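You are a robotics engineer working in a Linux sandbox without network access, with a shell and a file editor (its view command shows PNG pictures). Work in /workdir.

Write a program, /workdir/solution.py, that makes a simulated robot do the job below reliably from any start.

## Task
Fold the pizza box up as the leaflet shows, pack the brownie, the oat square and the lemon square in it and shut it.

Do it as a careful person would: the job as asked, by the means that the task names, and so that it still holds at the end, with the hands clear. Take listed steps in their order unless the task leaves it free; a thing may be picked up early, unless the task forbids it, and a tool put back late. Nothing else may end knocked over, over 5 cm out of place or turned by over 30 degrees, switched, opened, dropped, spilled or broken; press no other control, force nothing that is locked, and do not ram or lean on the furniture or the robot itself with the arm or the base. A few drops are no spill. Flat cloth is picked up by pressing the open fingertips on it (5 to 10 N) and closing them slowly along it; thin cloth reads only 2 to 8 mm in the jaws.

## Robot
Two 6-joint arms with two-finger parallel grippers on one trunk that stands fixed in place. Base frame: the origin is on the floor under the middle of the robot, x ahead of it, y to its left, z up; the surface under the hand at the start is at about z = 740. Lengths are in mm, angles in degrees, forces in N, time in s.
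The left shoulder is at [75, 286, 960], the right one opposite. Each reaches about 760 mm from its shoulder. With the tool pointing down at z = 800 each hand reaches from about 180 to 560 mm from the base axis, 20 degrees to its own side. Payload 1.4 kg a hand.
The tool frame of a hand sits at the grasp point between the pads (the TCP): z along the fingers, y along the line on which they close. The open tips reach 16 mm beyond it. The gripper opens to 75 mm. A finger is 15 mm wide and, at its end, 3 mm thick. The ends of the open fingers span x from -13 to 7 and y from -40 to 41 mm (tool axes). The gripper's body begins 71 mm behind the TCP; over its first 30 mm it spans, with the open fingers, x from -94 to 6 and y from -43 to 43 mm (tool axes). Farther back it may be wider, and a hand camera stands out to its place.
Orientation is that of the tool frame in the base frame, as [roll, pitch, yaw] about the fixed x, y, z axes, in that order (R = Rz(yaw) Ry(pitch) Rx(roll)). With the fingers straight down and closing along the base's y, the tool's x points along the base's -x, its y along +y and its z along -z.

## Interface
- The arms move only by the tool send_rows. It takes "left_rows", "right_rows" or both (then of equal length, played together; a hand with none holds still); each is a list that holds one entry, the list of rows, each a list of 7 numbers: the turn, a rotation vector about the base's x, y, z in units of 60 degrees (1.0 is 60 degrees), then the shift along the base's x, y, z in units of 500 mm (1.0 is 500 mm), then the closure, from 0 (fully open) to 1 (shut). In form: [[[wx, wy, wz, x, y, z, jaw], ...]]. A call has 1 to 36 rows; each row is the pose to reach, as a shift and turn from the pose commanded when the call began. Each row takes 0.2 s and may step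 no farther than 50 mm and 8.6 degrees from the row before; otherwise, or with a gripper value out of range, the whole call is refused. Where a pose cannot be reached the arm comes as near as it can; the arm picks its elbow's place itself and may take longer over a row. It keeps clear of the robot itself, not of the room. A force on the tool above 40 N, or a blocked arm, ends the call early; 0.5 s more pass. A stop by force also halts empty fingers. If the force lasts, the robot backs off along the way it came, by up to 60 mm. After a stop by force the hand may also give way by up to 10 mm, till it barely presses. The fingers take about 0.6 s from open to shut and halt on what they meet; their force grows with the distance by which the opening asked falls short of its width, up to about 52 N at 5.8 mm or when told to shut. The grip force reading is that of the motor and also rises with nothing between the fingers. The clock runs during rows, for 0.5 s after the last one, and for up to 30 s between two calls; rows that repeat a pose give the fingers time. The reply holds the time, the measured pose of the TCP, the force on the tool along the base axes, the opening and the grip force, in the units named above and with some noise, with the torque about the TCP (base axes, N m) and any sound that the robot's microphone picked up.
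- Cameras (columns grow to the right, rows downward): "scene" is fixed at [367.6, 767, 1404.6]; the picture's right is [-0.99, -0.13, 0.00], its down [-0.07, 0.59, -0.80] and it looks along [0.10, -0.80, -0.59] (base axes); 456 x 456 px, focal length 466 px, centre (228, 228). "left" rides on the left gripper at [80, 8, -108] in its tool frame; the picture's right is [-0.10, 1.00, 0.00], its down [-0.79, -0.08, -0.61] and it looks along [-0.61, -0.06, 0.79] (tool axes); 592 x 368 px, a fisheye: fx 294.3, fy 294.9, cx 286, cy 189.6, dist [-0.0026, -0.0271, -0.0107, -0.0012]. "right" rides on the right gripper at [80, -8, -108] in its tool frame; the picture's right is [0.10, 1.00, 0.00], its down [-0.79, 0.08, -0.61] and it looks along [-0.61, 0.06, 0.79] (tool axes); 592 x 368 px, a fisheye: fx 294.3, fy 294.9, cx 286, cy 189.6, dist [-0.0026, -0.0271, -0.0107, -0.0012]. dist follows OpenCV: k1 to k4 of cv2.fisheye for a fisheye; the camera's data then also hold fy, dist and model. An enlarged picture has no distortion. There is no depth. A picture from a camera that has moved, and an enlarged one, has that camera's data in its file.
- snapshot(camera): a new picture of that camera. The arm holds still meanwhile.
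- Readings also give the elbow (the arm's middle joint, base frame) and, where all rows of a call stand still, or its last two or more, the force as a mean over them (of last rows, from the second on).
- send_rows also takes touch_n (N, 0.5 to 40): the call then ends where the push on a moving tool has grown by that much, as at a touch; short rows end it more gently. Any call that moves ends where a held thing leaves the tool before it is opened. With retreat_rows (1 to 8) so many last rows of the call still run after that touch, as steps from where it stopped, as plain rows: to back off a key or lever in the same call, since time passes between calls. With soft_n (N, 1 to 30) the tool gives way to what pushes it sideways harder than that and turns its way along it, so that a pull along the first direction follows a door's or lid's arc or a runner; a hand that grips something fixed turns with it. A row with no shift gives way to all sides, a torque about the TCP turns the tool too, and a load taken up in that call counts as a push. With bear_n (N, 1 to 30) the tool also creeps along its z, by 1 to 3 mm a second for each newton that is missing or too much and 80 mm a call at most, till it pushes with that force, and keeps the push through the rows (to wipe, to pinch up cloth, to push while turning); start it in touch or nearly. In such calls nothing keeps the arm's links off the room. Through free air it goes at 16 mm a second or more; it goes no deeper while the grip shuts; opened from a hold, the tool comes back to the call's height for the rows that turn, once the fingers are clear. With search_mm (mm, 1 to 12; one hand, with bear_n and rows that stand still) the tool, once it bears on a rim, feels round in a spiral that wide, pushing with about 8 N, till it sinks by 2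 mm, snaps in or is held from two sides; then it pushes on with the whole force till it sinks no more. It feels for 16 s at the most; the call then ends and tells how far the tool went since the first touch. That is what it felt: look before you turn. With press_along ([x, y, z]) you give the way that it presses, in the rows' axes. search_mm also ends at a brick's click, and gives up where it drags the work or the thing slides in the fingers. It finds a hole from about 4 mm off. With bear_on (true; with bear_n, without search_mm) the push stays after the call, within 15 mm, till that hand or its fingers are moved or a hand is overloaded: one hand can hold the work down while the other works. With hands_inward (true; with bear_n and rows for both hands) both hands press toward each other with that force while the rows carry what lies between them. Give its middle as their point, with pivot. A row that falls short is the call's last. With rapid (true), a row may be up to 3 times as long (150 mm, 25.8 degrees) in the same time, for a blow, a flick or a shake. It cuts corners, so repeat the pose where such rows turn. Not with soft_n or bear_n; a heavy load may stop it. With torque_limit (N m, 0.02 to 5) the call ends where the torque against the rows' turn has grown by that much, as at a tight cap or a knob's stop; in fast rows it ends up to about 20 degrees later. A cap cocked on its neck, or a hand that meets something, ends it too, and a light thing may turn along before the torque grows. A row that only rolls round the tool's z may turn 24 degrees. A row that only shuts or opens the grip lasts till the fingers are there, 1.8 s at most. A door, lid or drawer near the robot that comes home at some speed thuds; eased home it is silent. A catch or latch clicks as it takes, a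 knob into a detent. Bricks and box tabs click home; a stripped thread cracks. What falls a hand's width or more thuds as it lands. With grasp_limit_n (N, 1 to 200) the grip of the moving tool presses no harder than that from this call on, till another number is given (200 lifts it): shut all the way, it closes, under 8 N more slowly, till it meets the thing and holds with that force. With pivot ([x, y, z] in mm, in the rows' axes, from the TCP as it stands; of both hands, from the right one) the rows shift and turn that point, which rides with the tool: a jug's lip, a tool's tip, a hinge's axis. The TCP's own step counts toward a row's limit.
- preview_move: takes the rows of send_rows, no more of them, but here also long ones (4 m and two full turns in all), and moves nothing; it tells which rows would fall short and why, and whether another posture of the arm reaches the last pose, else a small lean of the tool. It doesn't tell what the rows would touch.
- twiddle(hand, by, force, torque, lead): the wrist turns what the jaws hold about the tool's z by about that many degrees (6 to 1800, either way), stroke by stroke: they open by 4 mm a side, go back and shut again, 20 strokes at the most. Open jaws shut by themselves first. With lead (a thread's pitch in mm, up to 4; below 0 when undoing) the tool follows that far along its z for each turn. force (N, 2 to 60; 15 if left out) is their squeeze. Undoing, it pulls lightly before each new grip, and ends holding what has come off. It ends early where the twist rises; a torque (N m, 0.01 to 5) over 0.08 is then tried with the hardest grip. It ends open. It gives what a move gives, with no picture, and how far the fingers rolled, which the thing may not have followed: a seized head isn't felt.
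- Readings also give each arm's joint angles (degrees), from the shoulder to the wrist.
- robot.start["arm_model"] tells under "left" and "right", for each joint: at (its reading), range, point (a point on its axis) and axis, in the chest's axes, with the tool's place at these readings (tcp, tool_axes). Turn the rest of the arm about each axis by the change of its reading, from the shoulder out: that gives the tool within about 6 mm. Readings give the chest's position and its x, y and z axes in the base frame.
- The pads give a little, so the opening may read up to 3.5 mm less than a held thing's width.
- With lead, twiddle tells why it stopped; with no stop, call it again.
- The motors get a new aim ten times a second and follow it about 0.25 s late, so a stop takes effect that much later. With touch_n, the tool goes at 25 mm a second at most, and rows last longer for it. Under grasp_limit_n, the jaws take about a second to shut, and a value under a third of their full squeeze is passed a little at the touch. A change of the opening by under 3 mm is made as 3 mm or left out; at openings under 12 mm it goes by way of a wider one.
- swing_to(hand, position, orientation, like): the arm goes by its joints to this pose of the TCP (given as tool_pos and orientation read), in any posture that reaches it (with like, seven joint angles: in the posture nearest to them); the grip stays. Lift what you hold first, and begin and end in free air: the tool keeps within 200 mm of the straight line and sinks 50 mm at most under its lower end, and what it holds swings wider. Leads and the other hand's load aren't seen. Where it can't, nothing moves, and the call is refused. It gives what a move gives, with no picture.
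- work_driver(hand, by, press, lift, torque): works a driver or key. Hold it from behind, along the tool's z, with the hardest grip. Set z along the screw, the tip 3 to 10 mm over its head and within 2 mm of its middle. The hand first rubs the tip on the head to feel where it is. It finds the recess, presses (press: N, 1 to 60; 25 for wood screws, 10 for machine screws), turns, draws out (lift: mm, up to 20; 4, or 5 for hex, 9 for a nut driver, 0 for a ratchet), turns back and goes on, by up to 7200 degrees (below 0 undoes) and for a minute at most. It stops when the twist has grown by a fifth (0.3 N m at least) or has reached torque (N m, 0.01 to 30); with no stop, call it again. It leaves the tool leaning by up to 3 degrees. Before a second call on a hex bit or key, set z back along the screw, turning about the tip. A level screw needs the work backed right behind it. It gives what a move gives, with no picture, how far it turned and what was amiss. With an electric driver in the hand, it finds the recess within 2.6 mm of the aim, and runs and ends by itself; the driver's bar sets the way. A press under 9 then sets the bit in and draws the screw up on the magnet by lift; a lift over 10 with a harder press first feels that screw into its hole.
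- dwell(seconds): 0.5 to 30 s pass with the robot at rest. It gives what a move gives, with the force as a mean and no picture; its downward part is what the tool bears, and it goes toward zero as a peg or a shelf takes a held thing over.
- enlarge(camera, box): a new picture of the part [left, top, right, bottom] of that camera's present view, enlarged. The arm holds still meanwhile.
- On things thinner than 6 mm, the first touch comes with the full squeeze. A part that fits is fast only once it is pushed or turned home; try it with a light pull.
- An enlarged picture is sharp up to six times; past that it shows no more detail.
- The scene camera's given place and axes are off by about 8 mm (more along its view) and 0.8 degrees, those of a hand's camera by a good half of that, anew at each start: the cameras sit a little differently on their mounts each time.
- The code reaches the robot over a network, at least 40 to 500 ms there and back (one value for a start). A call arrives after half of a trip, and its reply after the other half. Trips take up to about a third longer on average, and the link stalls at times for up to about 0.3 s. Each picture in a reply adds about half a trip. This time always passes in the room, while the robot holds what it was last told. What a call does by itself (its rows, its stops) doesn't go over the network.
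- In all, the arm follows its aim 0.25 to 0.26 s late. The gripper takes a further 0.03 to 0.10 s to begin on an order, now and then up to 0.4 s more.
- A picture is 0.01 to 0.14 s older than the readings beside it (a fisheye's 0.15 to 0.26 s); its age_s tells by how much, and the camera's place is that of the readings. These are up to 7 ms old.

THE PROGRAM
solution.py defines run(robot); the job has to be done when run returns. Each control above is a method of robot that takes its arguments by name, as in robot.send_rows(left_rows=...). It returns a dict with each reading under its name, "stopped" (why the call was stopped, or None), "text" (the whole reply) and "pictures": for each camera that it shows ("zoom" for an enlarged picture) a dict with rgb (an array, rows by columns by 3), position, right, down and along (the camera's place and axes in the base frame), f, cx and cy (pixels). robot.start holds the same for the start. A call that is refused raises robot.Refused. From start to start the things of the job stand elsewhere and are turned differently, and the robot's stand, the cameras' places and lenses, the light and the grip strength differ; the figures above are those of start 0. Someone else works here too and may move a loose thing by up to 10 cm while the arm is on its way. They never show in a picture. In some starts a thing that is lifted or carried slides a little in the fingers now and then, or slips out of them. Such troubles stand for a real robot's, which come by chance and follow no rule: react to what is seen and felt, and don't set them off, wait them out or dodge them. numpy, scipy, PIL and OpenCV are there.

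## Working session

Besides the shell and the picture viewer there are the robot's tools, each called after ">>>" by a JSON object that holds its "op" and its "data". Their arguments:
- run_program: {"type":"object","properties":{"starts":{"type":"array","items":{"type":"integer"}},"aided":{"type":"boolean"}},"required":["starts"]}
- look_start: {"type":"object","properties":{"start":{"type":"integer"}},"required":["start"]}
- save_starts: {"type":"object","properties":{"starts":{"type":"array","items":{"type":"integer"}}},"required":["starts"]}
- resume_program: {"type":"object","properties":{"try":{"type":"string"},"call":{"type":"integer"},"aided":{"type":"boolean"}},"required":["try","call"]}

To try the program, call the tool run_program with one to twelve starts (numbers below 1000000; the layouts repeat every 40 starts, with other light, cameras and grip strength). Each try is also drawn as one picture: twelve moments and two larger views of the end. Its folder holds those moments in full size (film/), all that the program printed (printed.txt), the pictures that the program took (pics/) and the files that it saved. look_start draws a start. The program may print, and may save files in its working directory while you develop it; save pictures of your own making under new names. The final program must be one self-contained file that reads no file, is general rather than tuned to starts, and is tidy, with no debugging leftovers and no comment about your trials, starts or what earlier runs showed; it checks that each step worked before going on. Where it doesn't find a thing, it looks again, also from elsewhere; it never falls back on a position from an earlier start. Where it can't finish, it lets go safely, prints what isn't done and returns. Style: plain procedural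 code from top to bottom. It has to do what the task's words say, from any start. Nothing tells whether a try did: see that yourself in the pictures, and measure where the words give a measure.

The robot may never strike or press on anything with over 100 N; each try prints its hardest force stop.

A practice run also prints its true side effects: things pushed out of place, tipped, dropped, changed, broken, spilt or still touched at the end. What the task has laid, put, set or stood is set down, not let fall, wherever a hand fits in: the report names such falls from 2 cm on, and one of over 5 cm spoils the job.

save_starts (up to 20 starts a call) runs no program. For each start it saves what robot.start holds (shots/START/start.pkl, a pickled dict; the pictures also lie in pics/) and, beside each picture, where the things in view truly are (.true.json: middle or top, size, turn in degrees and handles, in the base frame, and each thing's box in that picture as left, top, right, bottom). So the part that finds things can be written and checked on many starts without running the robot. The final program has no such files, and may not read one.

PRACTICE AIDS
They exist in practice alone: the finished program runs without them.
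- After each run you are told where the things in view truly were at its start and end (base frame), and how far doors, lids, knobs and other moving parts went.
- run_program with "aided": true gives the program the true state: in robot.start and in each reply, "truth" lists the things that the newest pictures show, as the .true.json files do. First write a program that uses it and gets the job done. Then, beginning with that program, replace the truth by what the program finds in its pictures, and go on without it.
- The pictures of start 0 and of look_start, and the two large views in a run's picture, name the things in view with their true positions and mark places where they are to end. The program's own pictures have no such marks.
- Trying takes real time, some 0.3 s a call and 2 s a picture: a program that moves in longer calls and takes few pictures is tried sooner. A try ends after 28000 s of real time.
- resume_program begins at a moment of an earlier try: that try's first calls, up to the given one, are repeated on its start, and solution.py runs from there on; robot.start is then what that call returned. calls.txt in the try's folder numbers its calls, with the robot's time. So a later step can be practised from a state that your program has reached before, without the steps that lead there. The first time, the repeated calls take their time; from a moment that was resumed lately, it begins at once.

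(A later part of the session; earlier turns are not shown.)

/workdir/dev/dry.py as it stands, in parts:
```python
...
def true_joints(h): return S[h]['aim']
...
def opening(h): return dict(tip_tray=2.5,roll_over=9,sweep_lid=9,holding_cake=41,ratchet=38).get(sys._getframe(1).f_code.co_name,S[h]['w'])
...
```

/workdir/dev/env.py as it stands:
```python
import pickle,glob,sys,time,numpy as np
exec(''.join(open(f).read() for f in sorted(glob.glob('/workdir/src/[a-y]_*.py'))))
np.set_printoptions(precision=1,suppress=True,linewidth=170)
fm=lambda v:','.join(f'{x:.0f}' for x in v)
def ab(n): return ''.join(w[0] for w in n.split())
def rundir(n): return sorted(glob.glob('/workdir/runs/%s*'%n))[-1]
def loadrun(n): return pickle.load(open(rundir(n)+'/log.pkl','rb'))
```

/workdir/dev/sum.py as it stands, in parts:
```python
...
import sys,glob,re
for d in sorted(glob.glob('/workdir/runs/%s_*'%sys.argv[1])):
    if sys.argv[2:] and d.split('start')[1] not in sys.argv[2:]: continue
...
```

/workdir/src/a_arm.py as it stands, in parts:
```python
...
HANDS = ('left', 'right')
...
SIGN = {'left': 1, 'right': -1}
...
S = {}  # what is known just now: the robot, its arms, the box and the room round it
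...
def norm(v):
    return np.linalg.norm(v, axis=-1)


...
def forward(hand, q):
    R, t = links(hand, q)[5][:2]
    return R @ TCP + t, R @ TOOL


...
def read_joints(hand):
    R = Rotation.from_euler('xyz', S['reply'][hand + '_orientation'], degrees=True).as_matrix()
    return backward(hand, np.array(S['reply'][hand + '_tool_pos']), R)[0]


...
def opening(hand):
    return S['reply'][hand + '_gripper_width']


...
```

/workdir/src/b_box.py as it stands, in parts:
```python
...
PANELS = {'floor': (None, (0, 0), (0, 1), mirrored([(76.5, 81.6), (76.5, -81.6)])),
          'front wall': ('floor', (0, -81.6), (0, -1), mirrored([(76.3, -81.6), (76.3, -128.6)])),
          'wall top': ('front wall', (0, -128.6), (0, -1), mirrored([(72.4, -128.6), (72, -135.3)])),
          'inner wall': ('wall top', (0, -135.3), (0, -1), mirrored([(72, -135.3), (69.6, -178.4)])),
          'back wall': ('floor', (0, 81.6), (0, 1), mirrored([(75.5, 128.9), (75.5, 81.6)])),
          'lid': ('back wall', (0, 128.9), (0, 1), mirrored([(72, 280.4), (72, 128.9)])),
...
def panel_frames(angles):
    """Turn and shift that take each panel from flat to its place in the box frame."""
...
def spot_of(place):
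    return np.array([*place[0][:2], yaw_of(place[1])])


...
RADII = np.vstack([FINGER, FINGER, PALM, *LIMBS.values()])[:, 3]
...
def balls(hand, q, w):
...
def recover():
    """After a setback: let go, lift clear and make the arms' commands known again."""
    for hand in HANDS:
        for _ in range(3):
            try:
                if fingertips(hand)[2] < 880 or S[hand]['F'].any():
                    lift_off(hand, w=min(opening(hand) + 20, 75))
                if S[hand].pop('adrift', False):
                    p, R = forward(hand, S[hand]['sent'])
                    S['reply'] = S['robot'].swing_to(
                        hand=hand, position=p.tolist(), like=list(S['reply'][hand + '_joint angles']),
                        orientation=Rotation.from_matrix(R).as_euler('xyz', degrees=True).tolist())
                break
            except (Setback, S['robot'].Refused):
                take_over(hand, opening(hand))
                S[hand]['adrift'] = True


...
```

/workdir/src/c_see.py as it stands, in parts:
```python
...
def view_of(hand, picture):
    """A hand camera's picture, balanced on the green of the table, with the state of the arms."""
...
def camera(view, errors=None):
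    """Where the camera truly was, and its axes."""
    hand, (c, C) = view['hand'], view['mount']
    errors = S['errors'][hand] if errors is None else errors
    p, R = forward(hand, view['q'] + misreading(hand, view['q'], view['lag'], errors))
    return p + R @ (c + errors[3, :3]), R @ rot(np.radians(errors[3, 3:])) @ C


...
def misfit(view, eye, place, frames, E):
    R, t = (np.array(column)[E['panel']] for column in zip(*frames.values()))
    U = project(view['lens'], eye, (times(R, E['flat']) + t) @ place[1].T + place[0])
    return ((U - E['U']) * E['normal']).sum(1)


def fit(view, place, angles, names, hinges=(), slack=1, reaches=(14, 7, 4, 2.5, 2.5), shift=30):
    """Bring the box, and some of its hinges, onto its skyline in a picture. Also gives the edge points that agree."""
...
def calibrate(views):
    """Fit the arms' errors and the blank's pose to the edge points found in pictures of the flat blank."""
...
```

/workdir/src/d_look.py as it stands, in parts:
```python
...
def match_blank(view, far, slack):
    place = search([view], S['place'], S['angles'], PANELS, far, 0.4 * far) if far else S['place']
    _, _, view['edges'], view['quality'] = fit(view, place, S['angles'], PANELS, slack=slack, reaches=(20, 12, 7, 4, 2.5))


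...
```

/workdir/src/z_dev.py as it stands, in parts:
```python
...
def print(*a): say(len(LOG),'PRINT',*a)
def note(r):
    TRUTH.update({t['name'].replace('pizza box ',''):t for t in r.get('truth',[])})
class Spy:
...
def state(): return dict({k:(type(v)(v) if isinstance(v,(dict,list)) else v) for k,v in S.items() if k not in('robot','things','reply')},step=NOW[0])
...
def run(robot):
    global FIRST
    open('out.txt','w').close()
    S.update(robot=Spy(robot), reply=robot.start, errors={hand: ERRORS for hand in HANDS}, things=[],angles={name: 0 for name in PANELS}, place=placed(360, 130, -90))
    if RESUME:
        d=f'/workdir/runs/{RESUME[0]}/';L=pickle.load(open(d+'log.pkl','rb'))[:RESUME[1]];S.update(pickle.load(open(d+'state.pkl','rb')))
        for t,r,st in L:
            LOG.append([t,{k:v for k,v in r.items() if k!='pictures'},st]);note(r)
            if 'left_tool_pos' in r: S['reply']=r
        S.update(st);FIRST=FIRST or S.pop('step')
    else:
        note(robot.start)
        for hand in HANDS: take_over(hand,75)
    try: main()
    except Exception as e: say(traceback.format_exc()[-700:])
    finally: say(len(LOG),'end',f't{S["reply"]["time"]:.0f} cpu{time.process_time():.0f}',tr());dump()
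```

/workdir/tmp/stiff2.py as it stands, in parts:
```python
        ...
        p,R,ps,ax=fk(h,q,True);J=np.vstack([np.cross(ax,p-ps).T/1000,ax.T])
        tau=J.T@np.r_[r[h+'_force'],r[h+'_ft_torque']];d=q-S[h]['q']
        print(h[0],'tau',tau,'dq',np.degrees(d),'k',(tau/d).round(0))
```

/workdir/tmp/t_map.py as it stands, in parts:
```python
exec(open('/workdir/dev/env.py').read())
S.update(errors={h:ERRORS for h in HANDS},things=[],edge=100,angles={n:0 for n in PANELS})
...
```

```bash
cd /workdir; awk '$1>=201 || ($1=="!!" && $2>=195)' runs/058_start34/out.txt | grep '^[0-9!]' | cut -c1-200 | head -24; echo; awk '($1>=186 && $1<=238) || ($1=="!!" && $2>=186 && $2<=238)' runs/058_start27/out.txt | grep '^[0-9!]' | grep -v 'PRINT\|=>'| cut -c1-210; grep '^!!' runs/058_start27/out.txt | tail -n 4 | cut -c1-250;  grep '^!!' runs/058_start34/out.txt | cut -c1-100
```

```text
201 look l q0.76 d0,-1,-0 rs87/86 | 408,128,-94 
201 ===== folding the ears in cpu47
201 => plan_ear -1 -1
201 planned left score 20 n1 cpu1 t502 404,124,-94
204 glance r ok before 0,-1,-0 after 1,3,-1
205   . r 45,112,3 e-6,-2,6 F-2,2,-18 w0.0 | 408,128,-94 
207 glance l ok before 1,3,-1 after -1,3,-0
208   . l -64,-77,22 e-15,-47,5 F0,7,-2 w44.0 | 421,130,-98 t1 fw-5 lfe41 ls98 wt3
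209   . l -73,-59,22 e3,-35,6 F-1,4,-1 w13.3 | 429,138,-103 fw-0 lfe61 ls92
210   . l -64,-115,67 e1,-0,0 F0,0,4 w44.0 | 428,134,-101 lfe29
212   . r 46,114,73 e2,2,-3 F-0,-1,1 w0.0 | 427,134,-101 ls90
214 end t533 cpu49 427,134,-101 

186 look l q0.82 d-1,-5,-0 rbe-7/-12 | 395,225,-78 
186 planned left score 15 n5 cpu5 t449 397,210,-80
189 glance r ok before -1,-5,-0 after -2,-5,0
!! 190 right hand out of reach, approached as far as the arm can: row 6 (row 6: the arm would meet the robot's body; short by 4.0 mm and 1.0 degrees)
!! 191 right hand out of reach, approached as far as the arm can: row 6 (row 6: the arm would meet the robot's body; short by 28.0 mm and 0.0 degrees)
192   . r 74,-138,79 e7,-4,-5 F1,-1,5 w39.8 | 379,206,-75 
195 look BAD r q0.81 d-1,-1,-1 lfe-10/-15 rbe-7/-12 | 379,206,-75 
195 planned left score 13 n1 cpu1 t468 383,196,-77
197 glance r ok before 0,0,0 after 0,-2,-1
198   . r 45,-112,3 e-4,-3,5 F-5,4,-19 w0.8 | 383,209,-75 
!! 199 left hand out of reach, approached as far as the arm can: row 9 (row 9: the arm would meet the robot's body; short by 3.0 mm and 0.0 degrees)
200   . l -112,-136,139 e2,-3,1 F-0,1,6 w32.5 | 383,209,-75 
202   . r 45,-112,73 e3,1,-1 F3,-3,5 w20.8 | 383,209,-75 
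205 look r q0.82 d-2,-2,-1 lfe-10/-15 | 383,209,-75 
205 planned left score 14 n1 cpu1 t486 385,197,-77
207 glance r ok before -2,-2,-1 after -2,-3,-1
208   . r 45,-112,3 e-5,-3,5 F-4,4,-18 w0.0 | 389,214,-75 
210 glance l ok before -8,-8,-1 after -4,-3,-1
211   . l -65,-74,22 e4,-24,5 F-5,5,-3 w41.9 | 403,207,-82 lfe64
212   . l -76,-59,22 e7,-7,8 F-2,1,-6 w13.3 | 403,207,-82 lbe-13 lfe129 ls62
213   . l -65,-115,67 e2,-1,1 F-0,1,3 w44.7 | 403,207,-82 lfe66 ls71
215   . r 48,-117,73 e-2,1,0 F2,-1,4 w0.0 | 403,207,-82 
217 look BAD r q0.81 d-1,-2,-0 ls83/71 lfe72/65 | 403,207,-82 
217 drag 407,197,-84 -> 385,195,-78
220 glance l ok before 0,0,0 after 1,-4,-0
221   . l 0,40,3 e6,-1,-0 F-1,-1,-14 w65.8 | 403,207,-82 
222   . l -4,18,3 e6,3,2 F-1,-5,-12 w65.8 | 386,207,-79 
223   . l -4,18,63 e4,-2,2 F-0,1,2 w65.8 | 385,207,-79 
225 look l q0.90 d-2,-5,-1  | 385,207,-79 
225 planned left score 23 n2 cpu3 t531 387,192,-81
228 glance r ok before -2,-5,-1 after -1,-4,-1
229   . r 45,-112,3 e-5,-1,5 F-4,3,-17 w0.0 | 386,208,-79 
231 glance l ok before -2,-5,-1 after -2,-2,-1
232   . l -73,-73,22 e-4,8,-2 F-1,0,2 w39.5 | 386,208,-79 lfe146 ls77
233   . l -85,-58,22 e3,-4,-2 F-1,1,2 w12.0 | 386,208,-79 lfe172 ls75
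234   . l -72,-115,67 e1,0,1 F-0,1,3 w44.7 | 386,208,-79 lfe91
236   . r 48,-113,73 e-1,2,-1 F2,-2,4 w0.0 | 387,209,-79 
238 look r q0.88 d-1,-2,-1 lfe96/91 | 387,209,-79 
238 drag 390,197,-81 -> 370,180,-78
!! 199 left hand out of reach, approached as far as the arm can: row 9 (row 9: the arm would meet the robot's body; short by 3.0 mm and 0.0 degrees)
!! 297 right hand out of reach, approached as far as the arm can: row 2 (row 2: the arm would meet the robot's body; short by 28.0 mm and 0.0 degrees)
!! 321 heard: click, click
!! 331 left hand out of reach, approached as far as the arm can: row 15 (row 15: the arm would meet the robot's body; short by 8.0 mm and 1.0 degrees)
!! 91 stopped in row 12 (left hand): the force on the tool passed its limit at 40 N (the readings ar
!! 164 stopped in row 20 (left hand): the force on the tool passed its limit at 40 N (the readings a
!! 171 stopped in row 18 (left hand): the force on the tool passed its limit at 40 N (the readings a
!! 185 stopped in row 20 (left hand): the force on the tool passed its limit at 40 N (the readings a
```

View /workdir/runs/058_start34/film.png

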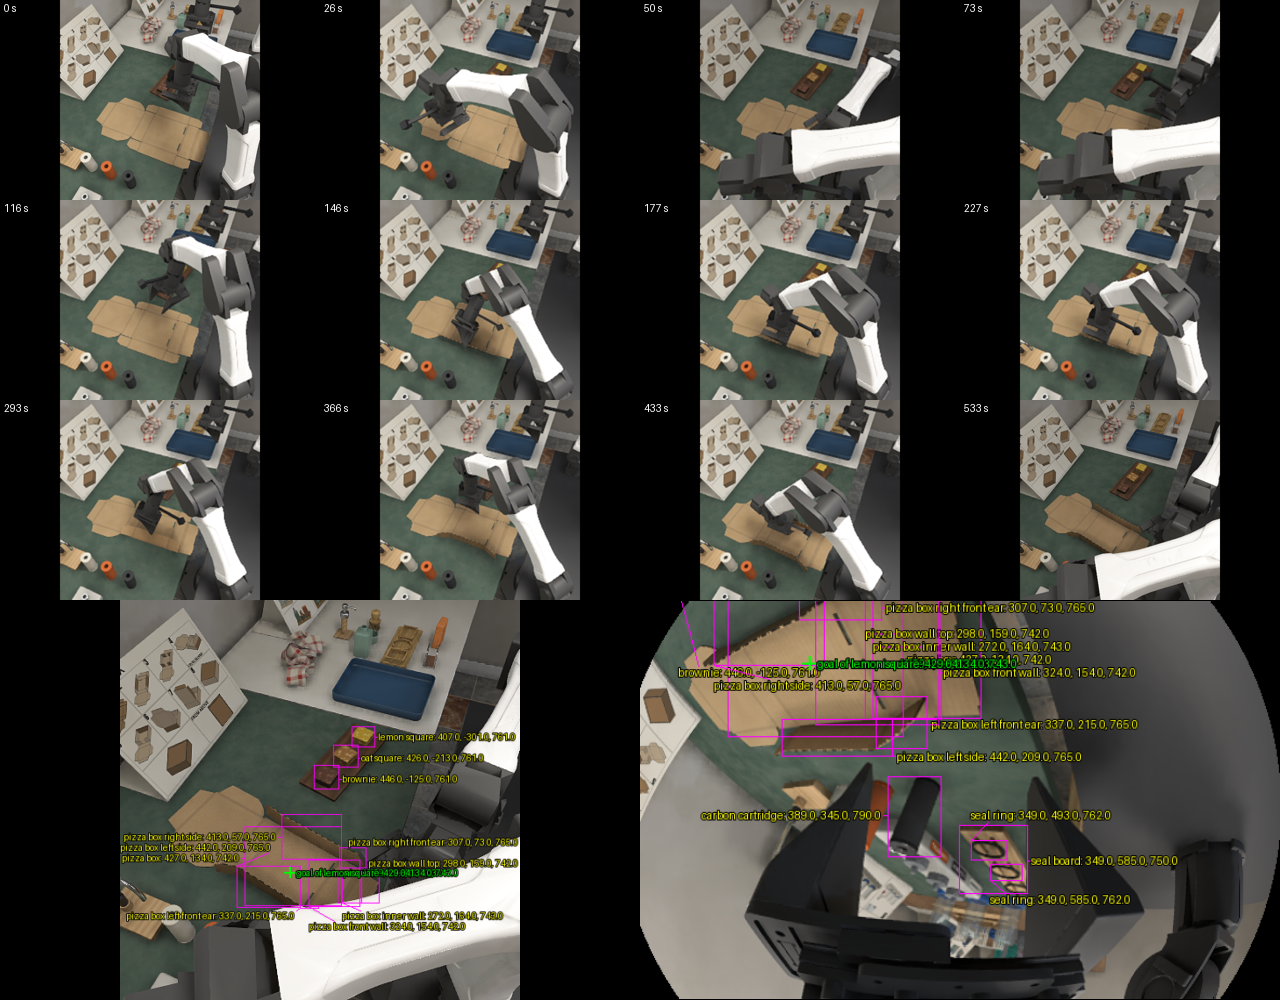

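```bash
cd /workdir; dev/sum.py 058 34 | sed -n 3p | cut -c400-; awk '($1>=158 && $1<=200)' runs/058_start34/out.txt | grep '^[0-9]*   \.' | cut -c1-110; echo 27;  awk '($1>=72 && $1<=88) || ($1>=150 && $1<=166) || ($1>=391 && $1<=407)|| ($1>=433 && $1<=455)' runs/058_start27/out.txt | grep '^[0-9]*   \.' | cut -c1-110
```

```text
/-8} flap:ls l 119{q73 d-0,2,0 ls83/87} flap:ls l 125BAD{q81 d-1,2,-0 ls84/90 lfe-7/-21 lbe-8/-21} flap:rs l 143{q88 d-0,-2,0 rs35/35} flap:rs l 149{q88 d-1,-1,-0 rs38/38} flap:rs l 155{q85 d-0,-1,-0 rs56/56} flap:rs l 161{q83 d-1,-1,-0 rs75/75} flap:rs l 164!Setback: stopped in row 20 (left hand): the force on the tool 168{q83 d-0,-2,-1 rs76/75} flap:rs l 171!Setback: stopped in row 18 (left hand): the force on the tool 175{q84 d0,-2,0 rs76/75} flap:rs D(403,154,-95>400,93,-90) 182{q90 d-0,1,0} l 185!Setback: stopped in row 20 (left hand): the force on the tool 189{q83 d0,-2,-0 rs76/76} flap:rs l 195{q75 d-1,-1,-1 rs83/83 rfe0/-6 rbe0/-6} flap:rs l 201{q76 d0,-1,-0 rs87/86} 
158   . l 55,0,22 e-2,4,-3 F-4,-0,-17 w24.1 | 405,117,-91 rbe-6 rfe-6 rs138
159   . l 34,0,57 e-1,-0,-2 F-0,0,4 w70.3 | 405,117,-91 rbe-0 rfe-0 rs75
165   . l 41,-2,92 e-6,-1,-7 F-0,-0,4 w56.2 | 405,136,-93 
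172   . l 44,-2,89 e-2,0,-5 F-1,-0,4 w65.1 | 407,158,-95 
178   . l 0,40,3 e0,1,1 F-1,0,-15 w67.0 | 407,158,-95 
179   . l 57,42,3 e1,-1,1 F5,0,-12 w67.0 | 406,107,-92 
180   . l 57,42,63 e-1,-1,-1 F0,0,4 w67.0 | 406,107,-92 
186   . l 40,-0,92 e-6,-1,-7 F-0,-0,4 w56.6 | 407,127,-94 
192   . l 41,0,14 e-0,5,6 F-1,0,-26 w21.8 | 408,128,-94 rbe-18 rfe-18 rs145
193   . l 20,0,57 e-0,-0,-0 F0,0,3 w69.6 | 408,128,-94 rbe-6 rfe-6 rs83
198   . l 40,0,11 e1,4,8 F-1,0,-29 w20.4 | 408,127,-94 rbe-28 rfe-28 rs149
199   . l 20,0,57 e-1,-1,-1 F0,0,4 w69.6 | 408,128,-94 rbe-10 rfe-10 rs86
27
73   . l -45,0,3 e1,-5,-3 F4,1,-13 w35.6 | 359,203,-81 ls109
74   . l -45,0,57 e0,0,1 F-0,1,5 w69.9 | 359,203,-81 ls55
79   . l -55,0,22 e5,-2,-6 F4,-0,-18 w23.4 | 360,204,-81 lbe-7 lfe-7 ls138
80   . l -34,0,57 e-1,0,0 F-0,1,4 w70.5 | 360,203,-81 lbe0 lfe0 ls74
85   . l -41,0,14 e3,0,4 F1,-1,-27 w22.1 | 360,203,-81 lbe-19 lfe-19 ls146
86   . l -21,0,57 e-3,0,-1 F-0,0,3 w69.7 | 360,203,-81 lbe-6 lfe-6 ls82
151   . l 46,0,3 e-3,10,-3 F-4,-1,-15 w34.1 | 365,210,-83 rs106
152   . l 46,0,57 e-1,-1,0 F0,1,3 w70.2 | 365,210,-83 rs53
157   . l 55,0,21 e-6,6,-8 F-6,-1,-20 w22.9 | 365,210,-83 rbe-8 rfe-8 rs139
158   . l 35,0,57 e0,-1,-0 F0,1,5 w69.7 | 365,210,-83 rbe0 rfe0 rs75
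163   . l 41,0,14 e-4,8,3 F-2,-1,-28 w22.1 | 366,211,-83 rbe-21 rfe-21 rs147
164   . l 20,0,57 e-0,-0,-1 F0,1,3 w70.2 | 366,211,-83 rbe-7 rfe-7 rs83
392   . l 33,197,3 e-3,6,-3 F-4,-0,-15 w38.0 | 241,203,-82 rlw107
393   . l 33,197,57 e0,-0,-3 F0,0,3 w70.2 | 241,203,-82 rlw54
398   . l 50,197,22 e-7,4,-7 F-5,-1,-18 w29.4 | 241,204,-82 rlw136
399   . l 25,197,57 e-0,-2,-3 F0,1,5 w69.7 | 241,204,-82 rlw74
404   . l 43,197,7 e-0,5,-1 F-2,-1,-25 w17.4 | 241,203,-82 rlw172
405   . l 23,197,57 e2,0,-1 F-0,0,3 w69.4 | 242,202,-83 rlw93
434   . l -34,197,3 e-2,1,-4 F5,0,-14 w38.0 | 237,193,-88 llw70
435   . l -34,197,57 e-0,1,-0 F0,0,3 w69.9 | 237,193,-88 llw36
440   . l -33,197,3 e-3,-3,-4 F5,0,-14 w38.5 | 235,190,-90 llw92
441   . l -33,197,57 e-4,-1,1 F0,0,4 w70.2 | 235,190,-90 llw48
446   . l -50,212,22 e4,-0,-6 F5,-0,-17 w25.5 | 235,190,-90 llw136
447   . l -28,212,57 e1,-0,-1 F-0,0,5 w70.2 | 235,190,-90 llw74
452   . l -43,212,7 e3,5,-0 F1,-1,-23 w17.2 | 235,191,-90 llw172
453   . l -23,212,57 e1,3,1 F-0,0,2 w69.7 | 236,192,-89 llw93
```

```bash
cd /workdir; cat > tmp/t_rat.py <<'E'
exec(open('/workdir/dev/env.py').read())
import re
for d in sorted(glob.glob('/workdir/runs/%s_*'%sys.argv[1])):
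    LOG=pickle.load(open(d+'/log.pkl','rb'));lines={int(l.split()[0]):l for l in open(d+'/out.txt') if l.split()[1:2]==['.']}
    for n in sorted(lines):
        if not all(n+i in lines for i in (1,2,3)): continue
        st=LOG[n+1][2]
        if st is None: continue
        h='left' if lines[n].split()[2]=='l' else 'right'
        if st[h]['w']==0 and abs(norm(st[h]['F'])-17)<.5 and n-1 not in lines:
            o=f'{d[-7:]} {n} {h[0]}'
            for i in range(4):
                S.clear();S.update(LOG[n-1+i][2]);S['reply']=LOG[n-1+i][1];T={t['name'].replace('pizza box ',''):t for t in S['reply']['truth']}
                p,R=forward(h,true_joints(h));g,G=forward(h,S[h]['aim']);side=np.sign(S[h]['off'][1])
                tilt=lambda R:np.degrees(np.arcsin(-side*R[2,1]))
                o+=f" | t{tilt(R):.1f}/{tilt(G):.1f} z{(p+R@S[h]['off'])[2]-740:.1f} w{opening(h):.1f} g{S['reply'][h+'_gripper_force']:.0f}"
            print(o,'s',int(side),f'p{np.degrees(np.arcsin(G[2,0])):.0f}',lines[n+3].split('|')[1].split()[1:])
E
python3 tmp/t_rat.py 058
```

```text
_start0 84 r | t-3.5/-4.5 z10.8 w57.7 g0 | t-2.0/-4.5 z9.1 w45.7 g1 | t2.5/30.0 z58.2 w43.0 g6 | t30.4/30.0 z7.3 w40.6 g10 s -1 p-21 ['ls32']
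start27 55 l | t-3.7/-4.5 z4.4 w57.7 g0 | t-3.2/-4.5 z2.9 w46.8 g2 | t1.5/30.0 z-7.6 w44.7 g11 | t29.5/30.0 z2.8 w43.9 g6 s -1 p0 ['ls34']
start27 103 l | t-3.7/-4.5 z4.9 w57.7 g0 | t-2.9/-4.5 z4.1 w46.5 g4 | t4.9/30.0 z29.6 w40.8 g8 | t28.5/30.0 z-2.7 w22.9 g0 s 1 p0 []
start27 113 l | t-2.4/-3.0 z4.0 w58.5 g0 | t-2.4/-3.0 z4.2 w46.3 g6 | t4.9/30.0 z26.8 w46.3 g6 | t27.7/30.0 z-5.0 w19.8 g0 s 1 p-0 ['rs3']
start27 123 l | t-5.0/-6.0 z6.9 w59.5 g0 | t-3.5/-6.0 z4.5 w46.8 g0 | t4.5/30.0 z29.0 w37.4 g12 | t28.9/30.0 z-3.7 w19.5 g0 s 1 p-0 ['t1', 'rs1']
start27 133 l | t-3.8/-4.5 z5.3 w59.3 g0 | t-2.9/-4.5 z4.0 w44.7 g2 | t4.6/30.0 z26.6 w43.7 g12 | t29.1/30.0 z1.9 w43.4 g12 s 1 p-0 ['rs36']
start27 340 l | t-3.9/-4.5 z5.3 w50.7 g0 | t-3.0/-4.5 z5.0 w38.5 g1 | t14.6/30.0 z84.0 w36.1 g9 | t28.8/30.0 z-4.5 w21.3 g0 s 1 p0 ['lf9']
start27 350 l | t-2.4/-3.0 z3.1 w51.0 g0 | t-2.1/-3.0 z3.9 w39.5 g9 | t18.3/45.0 z98.5 w39.5 g9 | t44.2/45.0 z1.3 w31.2 g9 s 1 p0 ['lf58']
start27 364 l | t-4.0/-4.5 z4.2 w50.7 g0 | t-3.6/-4.5 z3.1 w39.8 g11 | t3.6/30.0 z28.5 w39.5 g11 | t27.7/30.0 z-3.1 w20.3 g0 s 1 p0 ['rlw6']
start27 374 l | t-2.8/-3.0 z2.8 w51.0 g0 | t-3.1/-3.0 z3.9 w39.3 g11 | t3.6/30.0 z25.0 w39.3 g10 | t28.3/30.0 z0.7 w35.6 g7 s 1 p-0 ['rlw38']
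start27 410 l | t-3.4/-4.5 z3.5 w50.7 g0 | t-3.4/-4.5 z3.0 w39.5 g13 | t1.1/30.0 z-9.1 w39.3 g12 | t28.9/30.0 z-0.2 w25.7 g0 s -1 p-0 ['llw9']
start27 420 l | t-2.7/-3.0 z2.6 w50.7 g0 | t-3.3/-3.0 z2.9 w39.5 g10 | t3.1/45.0 z-16.9 w39.5 g10 | t42.8/45.0 z0.1 w34.6 g11 s -1 p0 ['llw57']
start34 55 l | t-3.3/-4.5 z4.8 w57.7 g0 | t-2.9/-4.5 z3.8 w45.9 g7 | t0.5/30.0 z-11.2 w45.9 g8 | t30.0/30.0 z4.5 w42.5 g9 s -1 p-10 ['ls34']
start34 128 l | t-3.8/-4.5 z7.3 w58.8 g0 | t-2.7/-4.5 z6.3 w46.2 g2 | t4.1/30.0 z35.9 w41.8 g8 | t29.8/30.0 z4.9 w41.8 g7 s 1 p-0 ['rs33']
_start9 48 l | t-3.8/-4.5 z4.8 w57.7 g0 | t-2.9/-4.5 z3.5 w46.0 g3 | t-3.0/30.0 z-5.3 w43.3 g7 | t28.4/30.0 z-5.7 w0.0 g45 s -1 p0 []
_start9 58 l | t-2.3/-3.0 z3.7 w60.1 g0 | t-2.7/-3.0 z3.2 w46.8 g10 | t-2.5/30.0 z-4.7 w46.4 g10 | t29.1/30.0 z0.6 w26.5 g0 s -1 p-0 ['ls6']
_start9 68 l | t-4.4/-6.0 z5.8 w59.7 g0 | t-3.1/-6.0 z3.7 w45.2 g2 | t-3.6/30.0 z-5.0 w38.2 g8 | t29.8/30.0 z-3.0 w3.5 g0 s -1 p-0 ['t3']
```

```bash
cd /workdir; cat > tmp/t_f.py <<'E'
exec(open('/workdir/dev/env.py').read())
LOG=loadrun(sys.argv[1])
for n in map(int,sys.argv[3:]):
    r=LOG[n-1][1];h=sys.argv[2];T={t['name'].replace('pizza box ',''):t for t in r['truth']}
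    print(n,LOG[n-1][0],'F',fm(r[h+'_force']),'T',r[h+'_ft_torque'],'p',fm(r[h+'_tool_pos']),'o',fm(r[h+'_orientation']),'w',r[h+'_gripper_width'],'g',r[h+'_gripper_force'],'q',fm(r[h+'_joint angles']),{ab(k):round(v['now']) for k,v in T.items() if 'side' in k and 'now' in v},fm(T['pizza box']['centre']),T['pizza box'].get('tilt'))
E
python3 tmp/t_f.py 058_start34 left 55 56 58 73 74 79 80 91 98 99 104 158 164 171 185 192; python3 tmp/t_f.py 058_start27 left 55 73 79 85; sed -n '78,81p;91p' runs/058_start34/calls.txt | cut -c1-200
```

```text
55 send_rows F -3,-0,21 T [0.6, 0.02, 0.02] p 392,201,756 o -176,12,-178 w 57.7 g 0.0 q 15,33,0,118,17,90,17 {'ls': 0, 'rs': 0} 396,97,741 0
56 send_rows F -2,0,20 T [-0.1, 0.01, -0.08] p 392,203,756 o -177,12,-178 w 45.9 g 7.4 q 14,33,0,118,18,90,16 {'ls': 0, 'rs': 0} 395,102,741 0
58 send_rows F -0,2,16 T [-0.42, 0.06, 0.01] p 391,186,767 o 150,10,176 w 42.5 g 8.8 q 30,45,0,97,44,121,30 {'ls': 34, 'rs': 0} 395,102,741 0
73 send_rows F -2,7,17 T [0.06, 0.03, 0.07] p 390,156,765 o 136,9,174 w 34.8 g 0.0 q 37,59,0,78,63,131,42 {'ls': 95, 'rs': 0} 396,95,741 0
74 send_rows F 1,1,-2 T [0.02, -0.05, 0.02] p 393,183,814 o 175,12,-179 w 69.9 g 0.0 q 21,27,0,109,34,99,22 {'ls': 49, 'rs': 0} 396,94,741 0
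79 send_rows F -3,6,18 T [-0.2, 0.04, 0.0] p 391,134,767 o 139,9,174 w 40.7 g 0.0 q 39,60,0,74,66,128,43 {'ls': 113, 'rs': 0} 396,94,741 0
80 send_rows F 4,-1,-1 T [0.03, -0.09, 0.05] p 396,166,815 o 176,12,-178 w 69.9 g 0.0 q 23,28,0,107,35,99,24 {'ls': 43, 'rs': 0} 395,96,741 0
91 send_rows F 1,0,1 T [-0.18, -0.02, 0.0] p 393,158,761 o 178,11,-178 w 65.5 g 0.0 q 23,36,0,110,24,96,24 {'ls': 65, 'rs': 0} 396,97,741 0
98 send_rows F 1,1,16 T [0.5, 0.01, -0.02] p 392,122,763 o 141,9,175 w 27.0 g 1.7 q 40,60,0,73,65,126,44 {'ls': 139, 'rs': 0} 396,95,741 0
99 send_rows F 3,-2,0 T [0.01, -0.06, 0.05] p 396,159,815 o 176,12,-179 w 70.3 g 0.0 q 24,29,0,106,36,99,25 {'ls': 55, 'rs': 0} 397,92,742 0
104 send_rows F 2,0,16 T [0.44, -0.01, -0.06] p 392,122,762 o 141,9,176 w 25.5 g 0.9 q 39,61,0,72,66,126,44 {'ls': 138, 'rs': 0} 397,92,741 0
158 send_rows F -1,-3,16 T [-0.49, 0.01, 0.0] p 401,80,762 o -141,-0,179 w 24.1 g 3.3 q 17,46,0,103,18,53,20 {'rs': 138, 'ls': 89} 405,117,741 0
164 send_rows F 2,-1,1 T [-0.07, -0.05, -0.06] p 402,82,774 o -142,-1,180 w 36.3 g 1.3 q 16,45,0,102,21,53,20 {'rs': 122, 'ls': 89} 405,121,741 0
171 send_rows F -0,-1,1 T [0.01, -0.04, -0.04] p 399,95,772 o -152,-1,177 w 45.1 g 0.4 q 19,44,0,99,30,64,18 {'rs': 101, 'ls': 89} 406,148,742 0
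185 send_rows F 0,-1,0 T [-0.04, -0.03, -0.03] p 404,72,774 o -143,-0,179 w 36.6 g 0.9 q 18,45,0,101,22,55,22 {'rs': 120, 'ls': 89} 407,112,741 0
192 send_rows F -1,-2,21 T [-0.58, 0.04, -0.03] p 403,97,768 o -154,-1,176 w 21.8 g 5.2 q 19,45,0,96,32,65,17 {'rs': 145, 'ls': 88} 408,128,741 0
55 send_rows F 2,-2,21 T [0.51, -0.01, -0.03] p 342,301,757 o -178,-3,-171 w 57.7 g 0.1 q -2,33,0,118,31,88,6 {'ls': 0, 'rs': 0} 358,200,741 0
73 send_rows F -3,5,18 T [-0.17, -0.09, 0.0] p 352,255,771 o 136,-1,-171 w 35.6 g 0.2 q 23,53,0,92,64,125,41 {'ls': 109, 'rs': 0} 359,203,741 0
79 send_rows F -0,3,16 T [0.44, 0.04, -0.08] p 357,240,767 o 139,-0,-170 w 23.4 g 3.6 q 24,53,0,90,63,123,41 {'ls': 138, 'rs': 0} 360,204,741 0
85 send_rows F 0,1,22 T [0.56, 0.04, -0.02] p 357,234,771 o 152,-1,-171 w 22.1 g 6.0 q 21,45,0,99,53,114,34 {'ls': 146, 'rs': 0} 360,203,741 0
78 177.4 s snapshot
79 182.3 s send_rows
80 186.3 s send_rows
81 190.2 s send_rows
91 215.5 s send_rows
```

```bash
cd /workdir; cat > tmp/t_b.py <<'E'
exec(open('/workdir/dev/env.py').read())
LOG=loadrun(sys.argv[1])
for n in range(1,len(LOG)):
    r=LOG[n-1][1]
    if 'out of reach' in r['text']:
        line=[l for l in r['text'].split('\n') if 'out of reach' in l][0];h=line.split()[0]
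        S.clear();S.update(LOG[n-2][2]);S['reply']=r
        def d(q,w):
            B=balls(h,q,w);dd=np.minimum(np.hypot(np.maximum(B[..., 0] - 161, 0), np.maximum(B[..., 2] - 857, 0)),np.hypot(B[..., 0] - 60, B[..., 1] - 300 * SIGN[h]) - 57)-RADII
            k=dd[:-6].argmin();return f'{dd[k]:.0f} ball{k} at {fm(B[k])} (limbs {fm(dd[-6:])})'
        print(n,h,line[line.index('row'):][:90]);print('   read',d(read_joints(h),opening(h)),fm(r[h+'_tool_pos']),fm(r[h+'_orientation']),'q',fm(np.degrees(read_joints(h))));print('   sent',d(S[h]['sent'],S[h]['w']),fm(forward(h,S[h]['sent'])[0]),'aim',d(S[h]['aim'],S[h]['w']))
E
python3 tmp/t_b.py 058_start27
```

```text
190 right row 6 (row 6: the arm would meet the robot's body; short by 4.0 mm and 1.0 degrees)
   read 22 ball11 at 207,154,842 (limbs 213,190,164,110,54,-2) 277,156,763 -154,18,-48 q 68,45,99,5,86,-60
   sent -0 ball11 at 185,111,785 (limbs 181,206,185,127,66,5) 244,95,698 aim 34 ball11 at 219,141,831 (limbs 210,193,167,113,56,-1)
191 right row 6 (row 6: the arm would meet the robot's body; short by 28.0 mm and 0.0 degrees)
   read 12 ball11 at 197,132,852 (limbs 210,179,151,99,46,-6) 263,125,769 -162,15,-49 q 68,42,100,15,86,-60
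   sent 51 ball4 at 202,177,908 (limbs 192,154,120,76,30,-15) 279,159,844 aim 40 ball4 at 209,160,885 (limbs 197,161,128,82,34,-13)
199 left row 9 (row 9: the arm would meet the robot's body; short by 3.0 mm and 0.0 degrees)
   read 8 ball17 at 135,255,948 (limbs 28,-2,-29,-82,-81,-79) 219,284,825 178,-2,-164 q 2,-1,144,39,91,18
   sent 7 ball17 at 132,253,946 (limbs 25,-5,-32,-85,-83,-80) 217,282,824 aim 9 ball17 at 134,253,941 (limbs 27,-2,-29,-82,-81,-79)
297 right row 2 (row 2: the arm would meet the robot's body; short by 28.0 mm and 0.0 degrees)
   read -2 ball2 at 179,100,850 (limbs 174,144,117,64,22,-20) 218,123,805 178,38,-82 q 64,32,110,6,67,-29
   sent 71 ball2 at 252,95,825 (limbs 223,189,158,109,53,-2) 284,110,775 aim 90 ball2 at 271,104,850 (limbs 215,178,145,99,47,-6)
331 left row 15 (row 15: the arm would meet the robot's body; short by 8.0 mm and 1.0 degrees)
   read 48 ball7 at 229,205,805 (limbs 86,70,56,-6,-27,-48) 268,209,756 -177,17,96 q 21,16,146,14,73,-63
   sent -20 ball7 at 157,221,804 (limbs 71,61,51,-13,-32,-51) 186,228,749 aim 32 ball7 at 213,194,803 (limbs 69,55,42,-21,-38,-54)
```

```bash
cd /workdir; cat >> dev/env.py <<'E'
def pic_view(LOG,n):
    """view of the snapshot that was call n"""
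    r=LOG[n-1][1];h=list(r['pictures'])[0];p=dict(r['pictures'][h]);p['rgb']=cv2.imdecode(p['rgb'],1)
    S['reply']=r;v=view_of(h,p);v['rgb']=p['rgb'];return v
def truth_of(r): return {t['name'].replace('pizza box ',''):t for t in r.get('truth',[])}
E
cat > tmp/t_g.py <<'E'
exec(open('/workdir/dev/env.py').read())
LOG=loadrun(sys.argv[1]);views=[]
fin=pickle.load(open(rundir(sys.argv[1])+'/state.pkl','rb'))
for n in range(1,48):
    if LOG[n-1][0]=='snapshot':
        S.clear();S.update(LOG[n-2][2]);S['errors']=fin['errors'];v=pic_view(LOG,n);views.append(v);T=truth_of(LOG[n-1][1])
S['place']=LOG[44][2]['place'];print(fm(spot_of(S['place'])),T['pizza box']['centre'],T['pizza box']['yaw'],LOG[0][1]['chest position'] if 'chest position' in LOG[0][1] else '',LOG[0][1].get('chest axes'))
for h in HANDS: print(h,np.round(S['errors'][h],2).tolist())
o=''
for v in views:
    match_blank(v,0,5);p=fit(v,S['place'],S['angles'],PANELS)[0];d=misfit(v,camera(v),S['place'],panel_frames({}),v['edges'])
    o+=f" {v['hand'][0]}{fm(spot_of(p)-spot_of(S['place']))}/{np.sqrt(np.mean(d*d)):.1f}"
print(o)
for k in range(3):
    S['place'],S['errors']=calibrate(views[:21]);print(spot_of(S['place']),[np.round(S['errors'][h][0],1) for h in HANDS])
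E
python3 tmp/t_g.py 058_start9; python3 tmp/t_g.py 058_start27
```

```text
Traceback (most recent call last):
  File "/workdir/tmp/t_g.py", line 6, in <module>
    S.clear();S.update(LOG[n-2][2]);S['errors']=fin['errors'];v=pic_view(LOG,n);views.append(v);T=truth_of(LOG[n-1][1])
                                                                ~~~~~~~~^^^^^^^
  File "<string>", line 11, in pic_view
  File "<string>", line 590, in view_of
  File "<string>", line 141, in read_joints
KeyError: 'left_orientation'
Traceback (most recent call last):
  File "/workdir/tmp/t_g.py", line 6, in <module>
    S.clear();S.update(LOG[n-2][2]);S['errors']=fin['errors'];v=pic_view(LOG,n);views.append(v);T=truth_of(LOG[n-1][1])
                                                                ~~~~~~~~^^^^^^^
  File "<string>", line 11, in pic_view
  File "<string>", line 590, in view_of
  File "<string>", line 141, in read_joints
KeyError: 'left_orientation'
```

```bash
cd /workdir; sed -i "s/    S\['reply'\]=r;v=view_of/    S['reply']=[x[1] for x in LOG[:n] if 'left_tool_pos' in x[1]][-1];v=view_of/" dev/env.py; python3 tmp/t_g.py 058_start9; python3 tmp/t_g.py 058_start27; python3 - <<'E'
import pickle
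L=pickle.load(open('/workdir/runs/058_start9/log.pkl','rb'));print([ (x[0],list(x[1].keys())) for x in L[2:3]]); print(L[2][1]['text'][:400])
E
```

```text
425,215,-73 [440.0, 198.0, 741.0] -76.0 [0.1, 0.0, 959.9] [[1.0, 0.0, 0.0], [0.0, 1.0, 0.0], [0.0, 0.0, 1.0]]
left [[-3.41, 0.54, -1.05, 6.02, -0.39, 1.77], [0.0, 0.0, 0.13, 0.0, 0.09, 0.0], [0.0, 0.0, 0.0, 0.22, 0.05, 0.21], [2.79, 1.58, 4.82, -0.21, -0.16, -0.11]]
right [[2.92, 0.19, -0.76, -3.57, 0.87, -0.95], [0.0, 0.0, 0.18, 0.0, -0.17, 0.0], [0.0, 0.0, 0.0, 0.62, 0.05, -0.13], [-1.83, -1.82, -1.23, -0.2, -0.39, 0.03]]
 l-2,-1,-0/0.9 l3,1,-0/1.8 l-3,-1,-0/1.3 l0,0,-0/0.5 l-3,0,-0/1.4 l-0,0,0/0.7 l1,-0,0/0.9 l1,0,0/0.8 l1,0,0/0.8 l-3,-0,0/1.8 r-1,0,0/1.4 r0,1,-0/1.2 r1,1,-0/1.2 r-1,-0,0/0.8 r3,-0,-0/1.2 r1,0,-0/1.0 r0,-1,0/0.5 r1,-1,-0/0.8 r-0,0,0/0.5 r-0,-1,0/0.7 r0,-3,0/0.9 l-4,4,-0/4.8
[425.  215.1 -72.6] [array([-3.5,  0.5, -1.1,  6. , -0.4,  1.8]), array([ 2.9,  0.3, -0.8, -3.7,  0.9, -1. ])]
[425.  215.1 -72.6] [array([-3.5,  0.5, -1.1,  6. , -0.4,  1.8]), array([ 2.9,  0.3, -0.8, -3.7,  0.9, -1. ])]
[425.  215.1 -72.6] [array([-3.5,  0.5, -1.1,  6. , -0.4,  1.8]), array([ 2.9,  0.3, -0.8, -3.7,  0.9, -1. ])]
273,160,-94 [269.0, 170.0, 741.0] -92.0 [0.0, -0.0, 959.7] [[1.0, 0.0, 0.0], [0.0, 1.0, 0.0], [0.0, 0.0, 1.0]]
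left [[1.81, -0.23, -0.12, -2.76, -1.52, -1.13], [0.0, 0.0, 0.21, 0.0, -0.98, 0.0], [0.0, 0.0, 0.0, -0.14, 0.05, 0.0], [-4.27, 2.34, -1.69, 0.6, -0.14, -0.04]]
right [[-1.11, 0.66, -0.8, 2.51, 1.62, -4.16], [0.0, 0.0, 0.19, 0.0, 0.32, 0.0], [0.0, 0.0, 0.0, 0.25, 0.05, 0.17], [0.92, 3.36, -1.81, -0.2, -0.09, -0.24]]
 l-1,-2,-0/1.1 l1,1,0/1.3 l0,1,-0/0.5 l-0,0,-0/0.5 l1,-1,0/0.7 l1,-0,-0/1.4 l-2,1,-0/1.0 l-1,-0,0/0.8 l1,1,0/0.6 l-0,-1,0/0.9 r1,-0,-0/0.8 r-0,1,-0/0.9 r1,-1,-0/0.8 r1,2,-0/0.8 r-1,0,-0/0.3 r-0,-0,0/0.3 r-0,-0,-0/0.5 r0,-1,0/0.7 r-3,1,0/1.1 r0,-0,0/0.5 r1,-2,-0/1.0 l-0,-1,0/0.6
[272.7 160.2 -93.6] [array([ 1.8, -0.2, -0.2, -2.7, -1.5, -1.1]), array([-1.1,  0.7, -0.8,  2.5,  1.6, -4.2])]
[272.7 160.2 -93.6] [array([ 1.8, -0.2, -0.2, -2.7, -1.5, -1.1]), array([-1.1,  0.7, -0.8,  2.5,  1.6, -4.2])]
[272.7 160.2 -93.6] [array([ 1.8, -0.2, -0.2, -2.7, -1.5, -1.1]), array([-1.1,  0.7, -0.8,  2.5,  1.6, -4.2])]
[('snapshot', ['stopped', 'text', 'taken', 'truth', 'pictures'])]
taken
```

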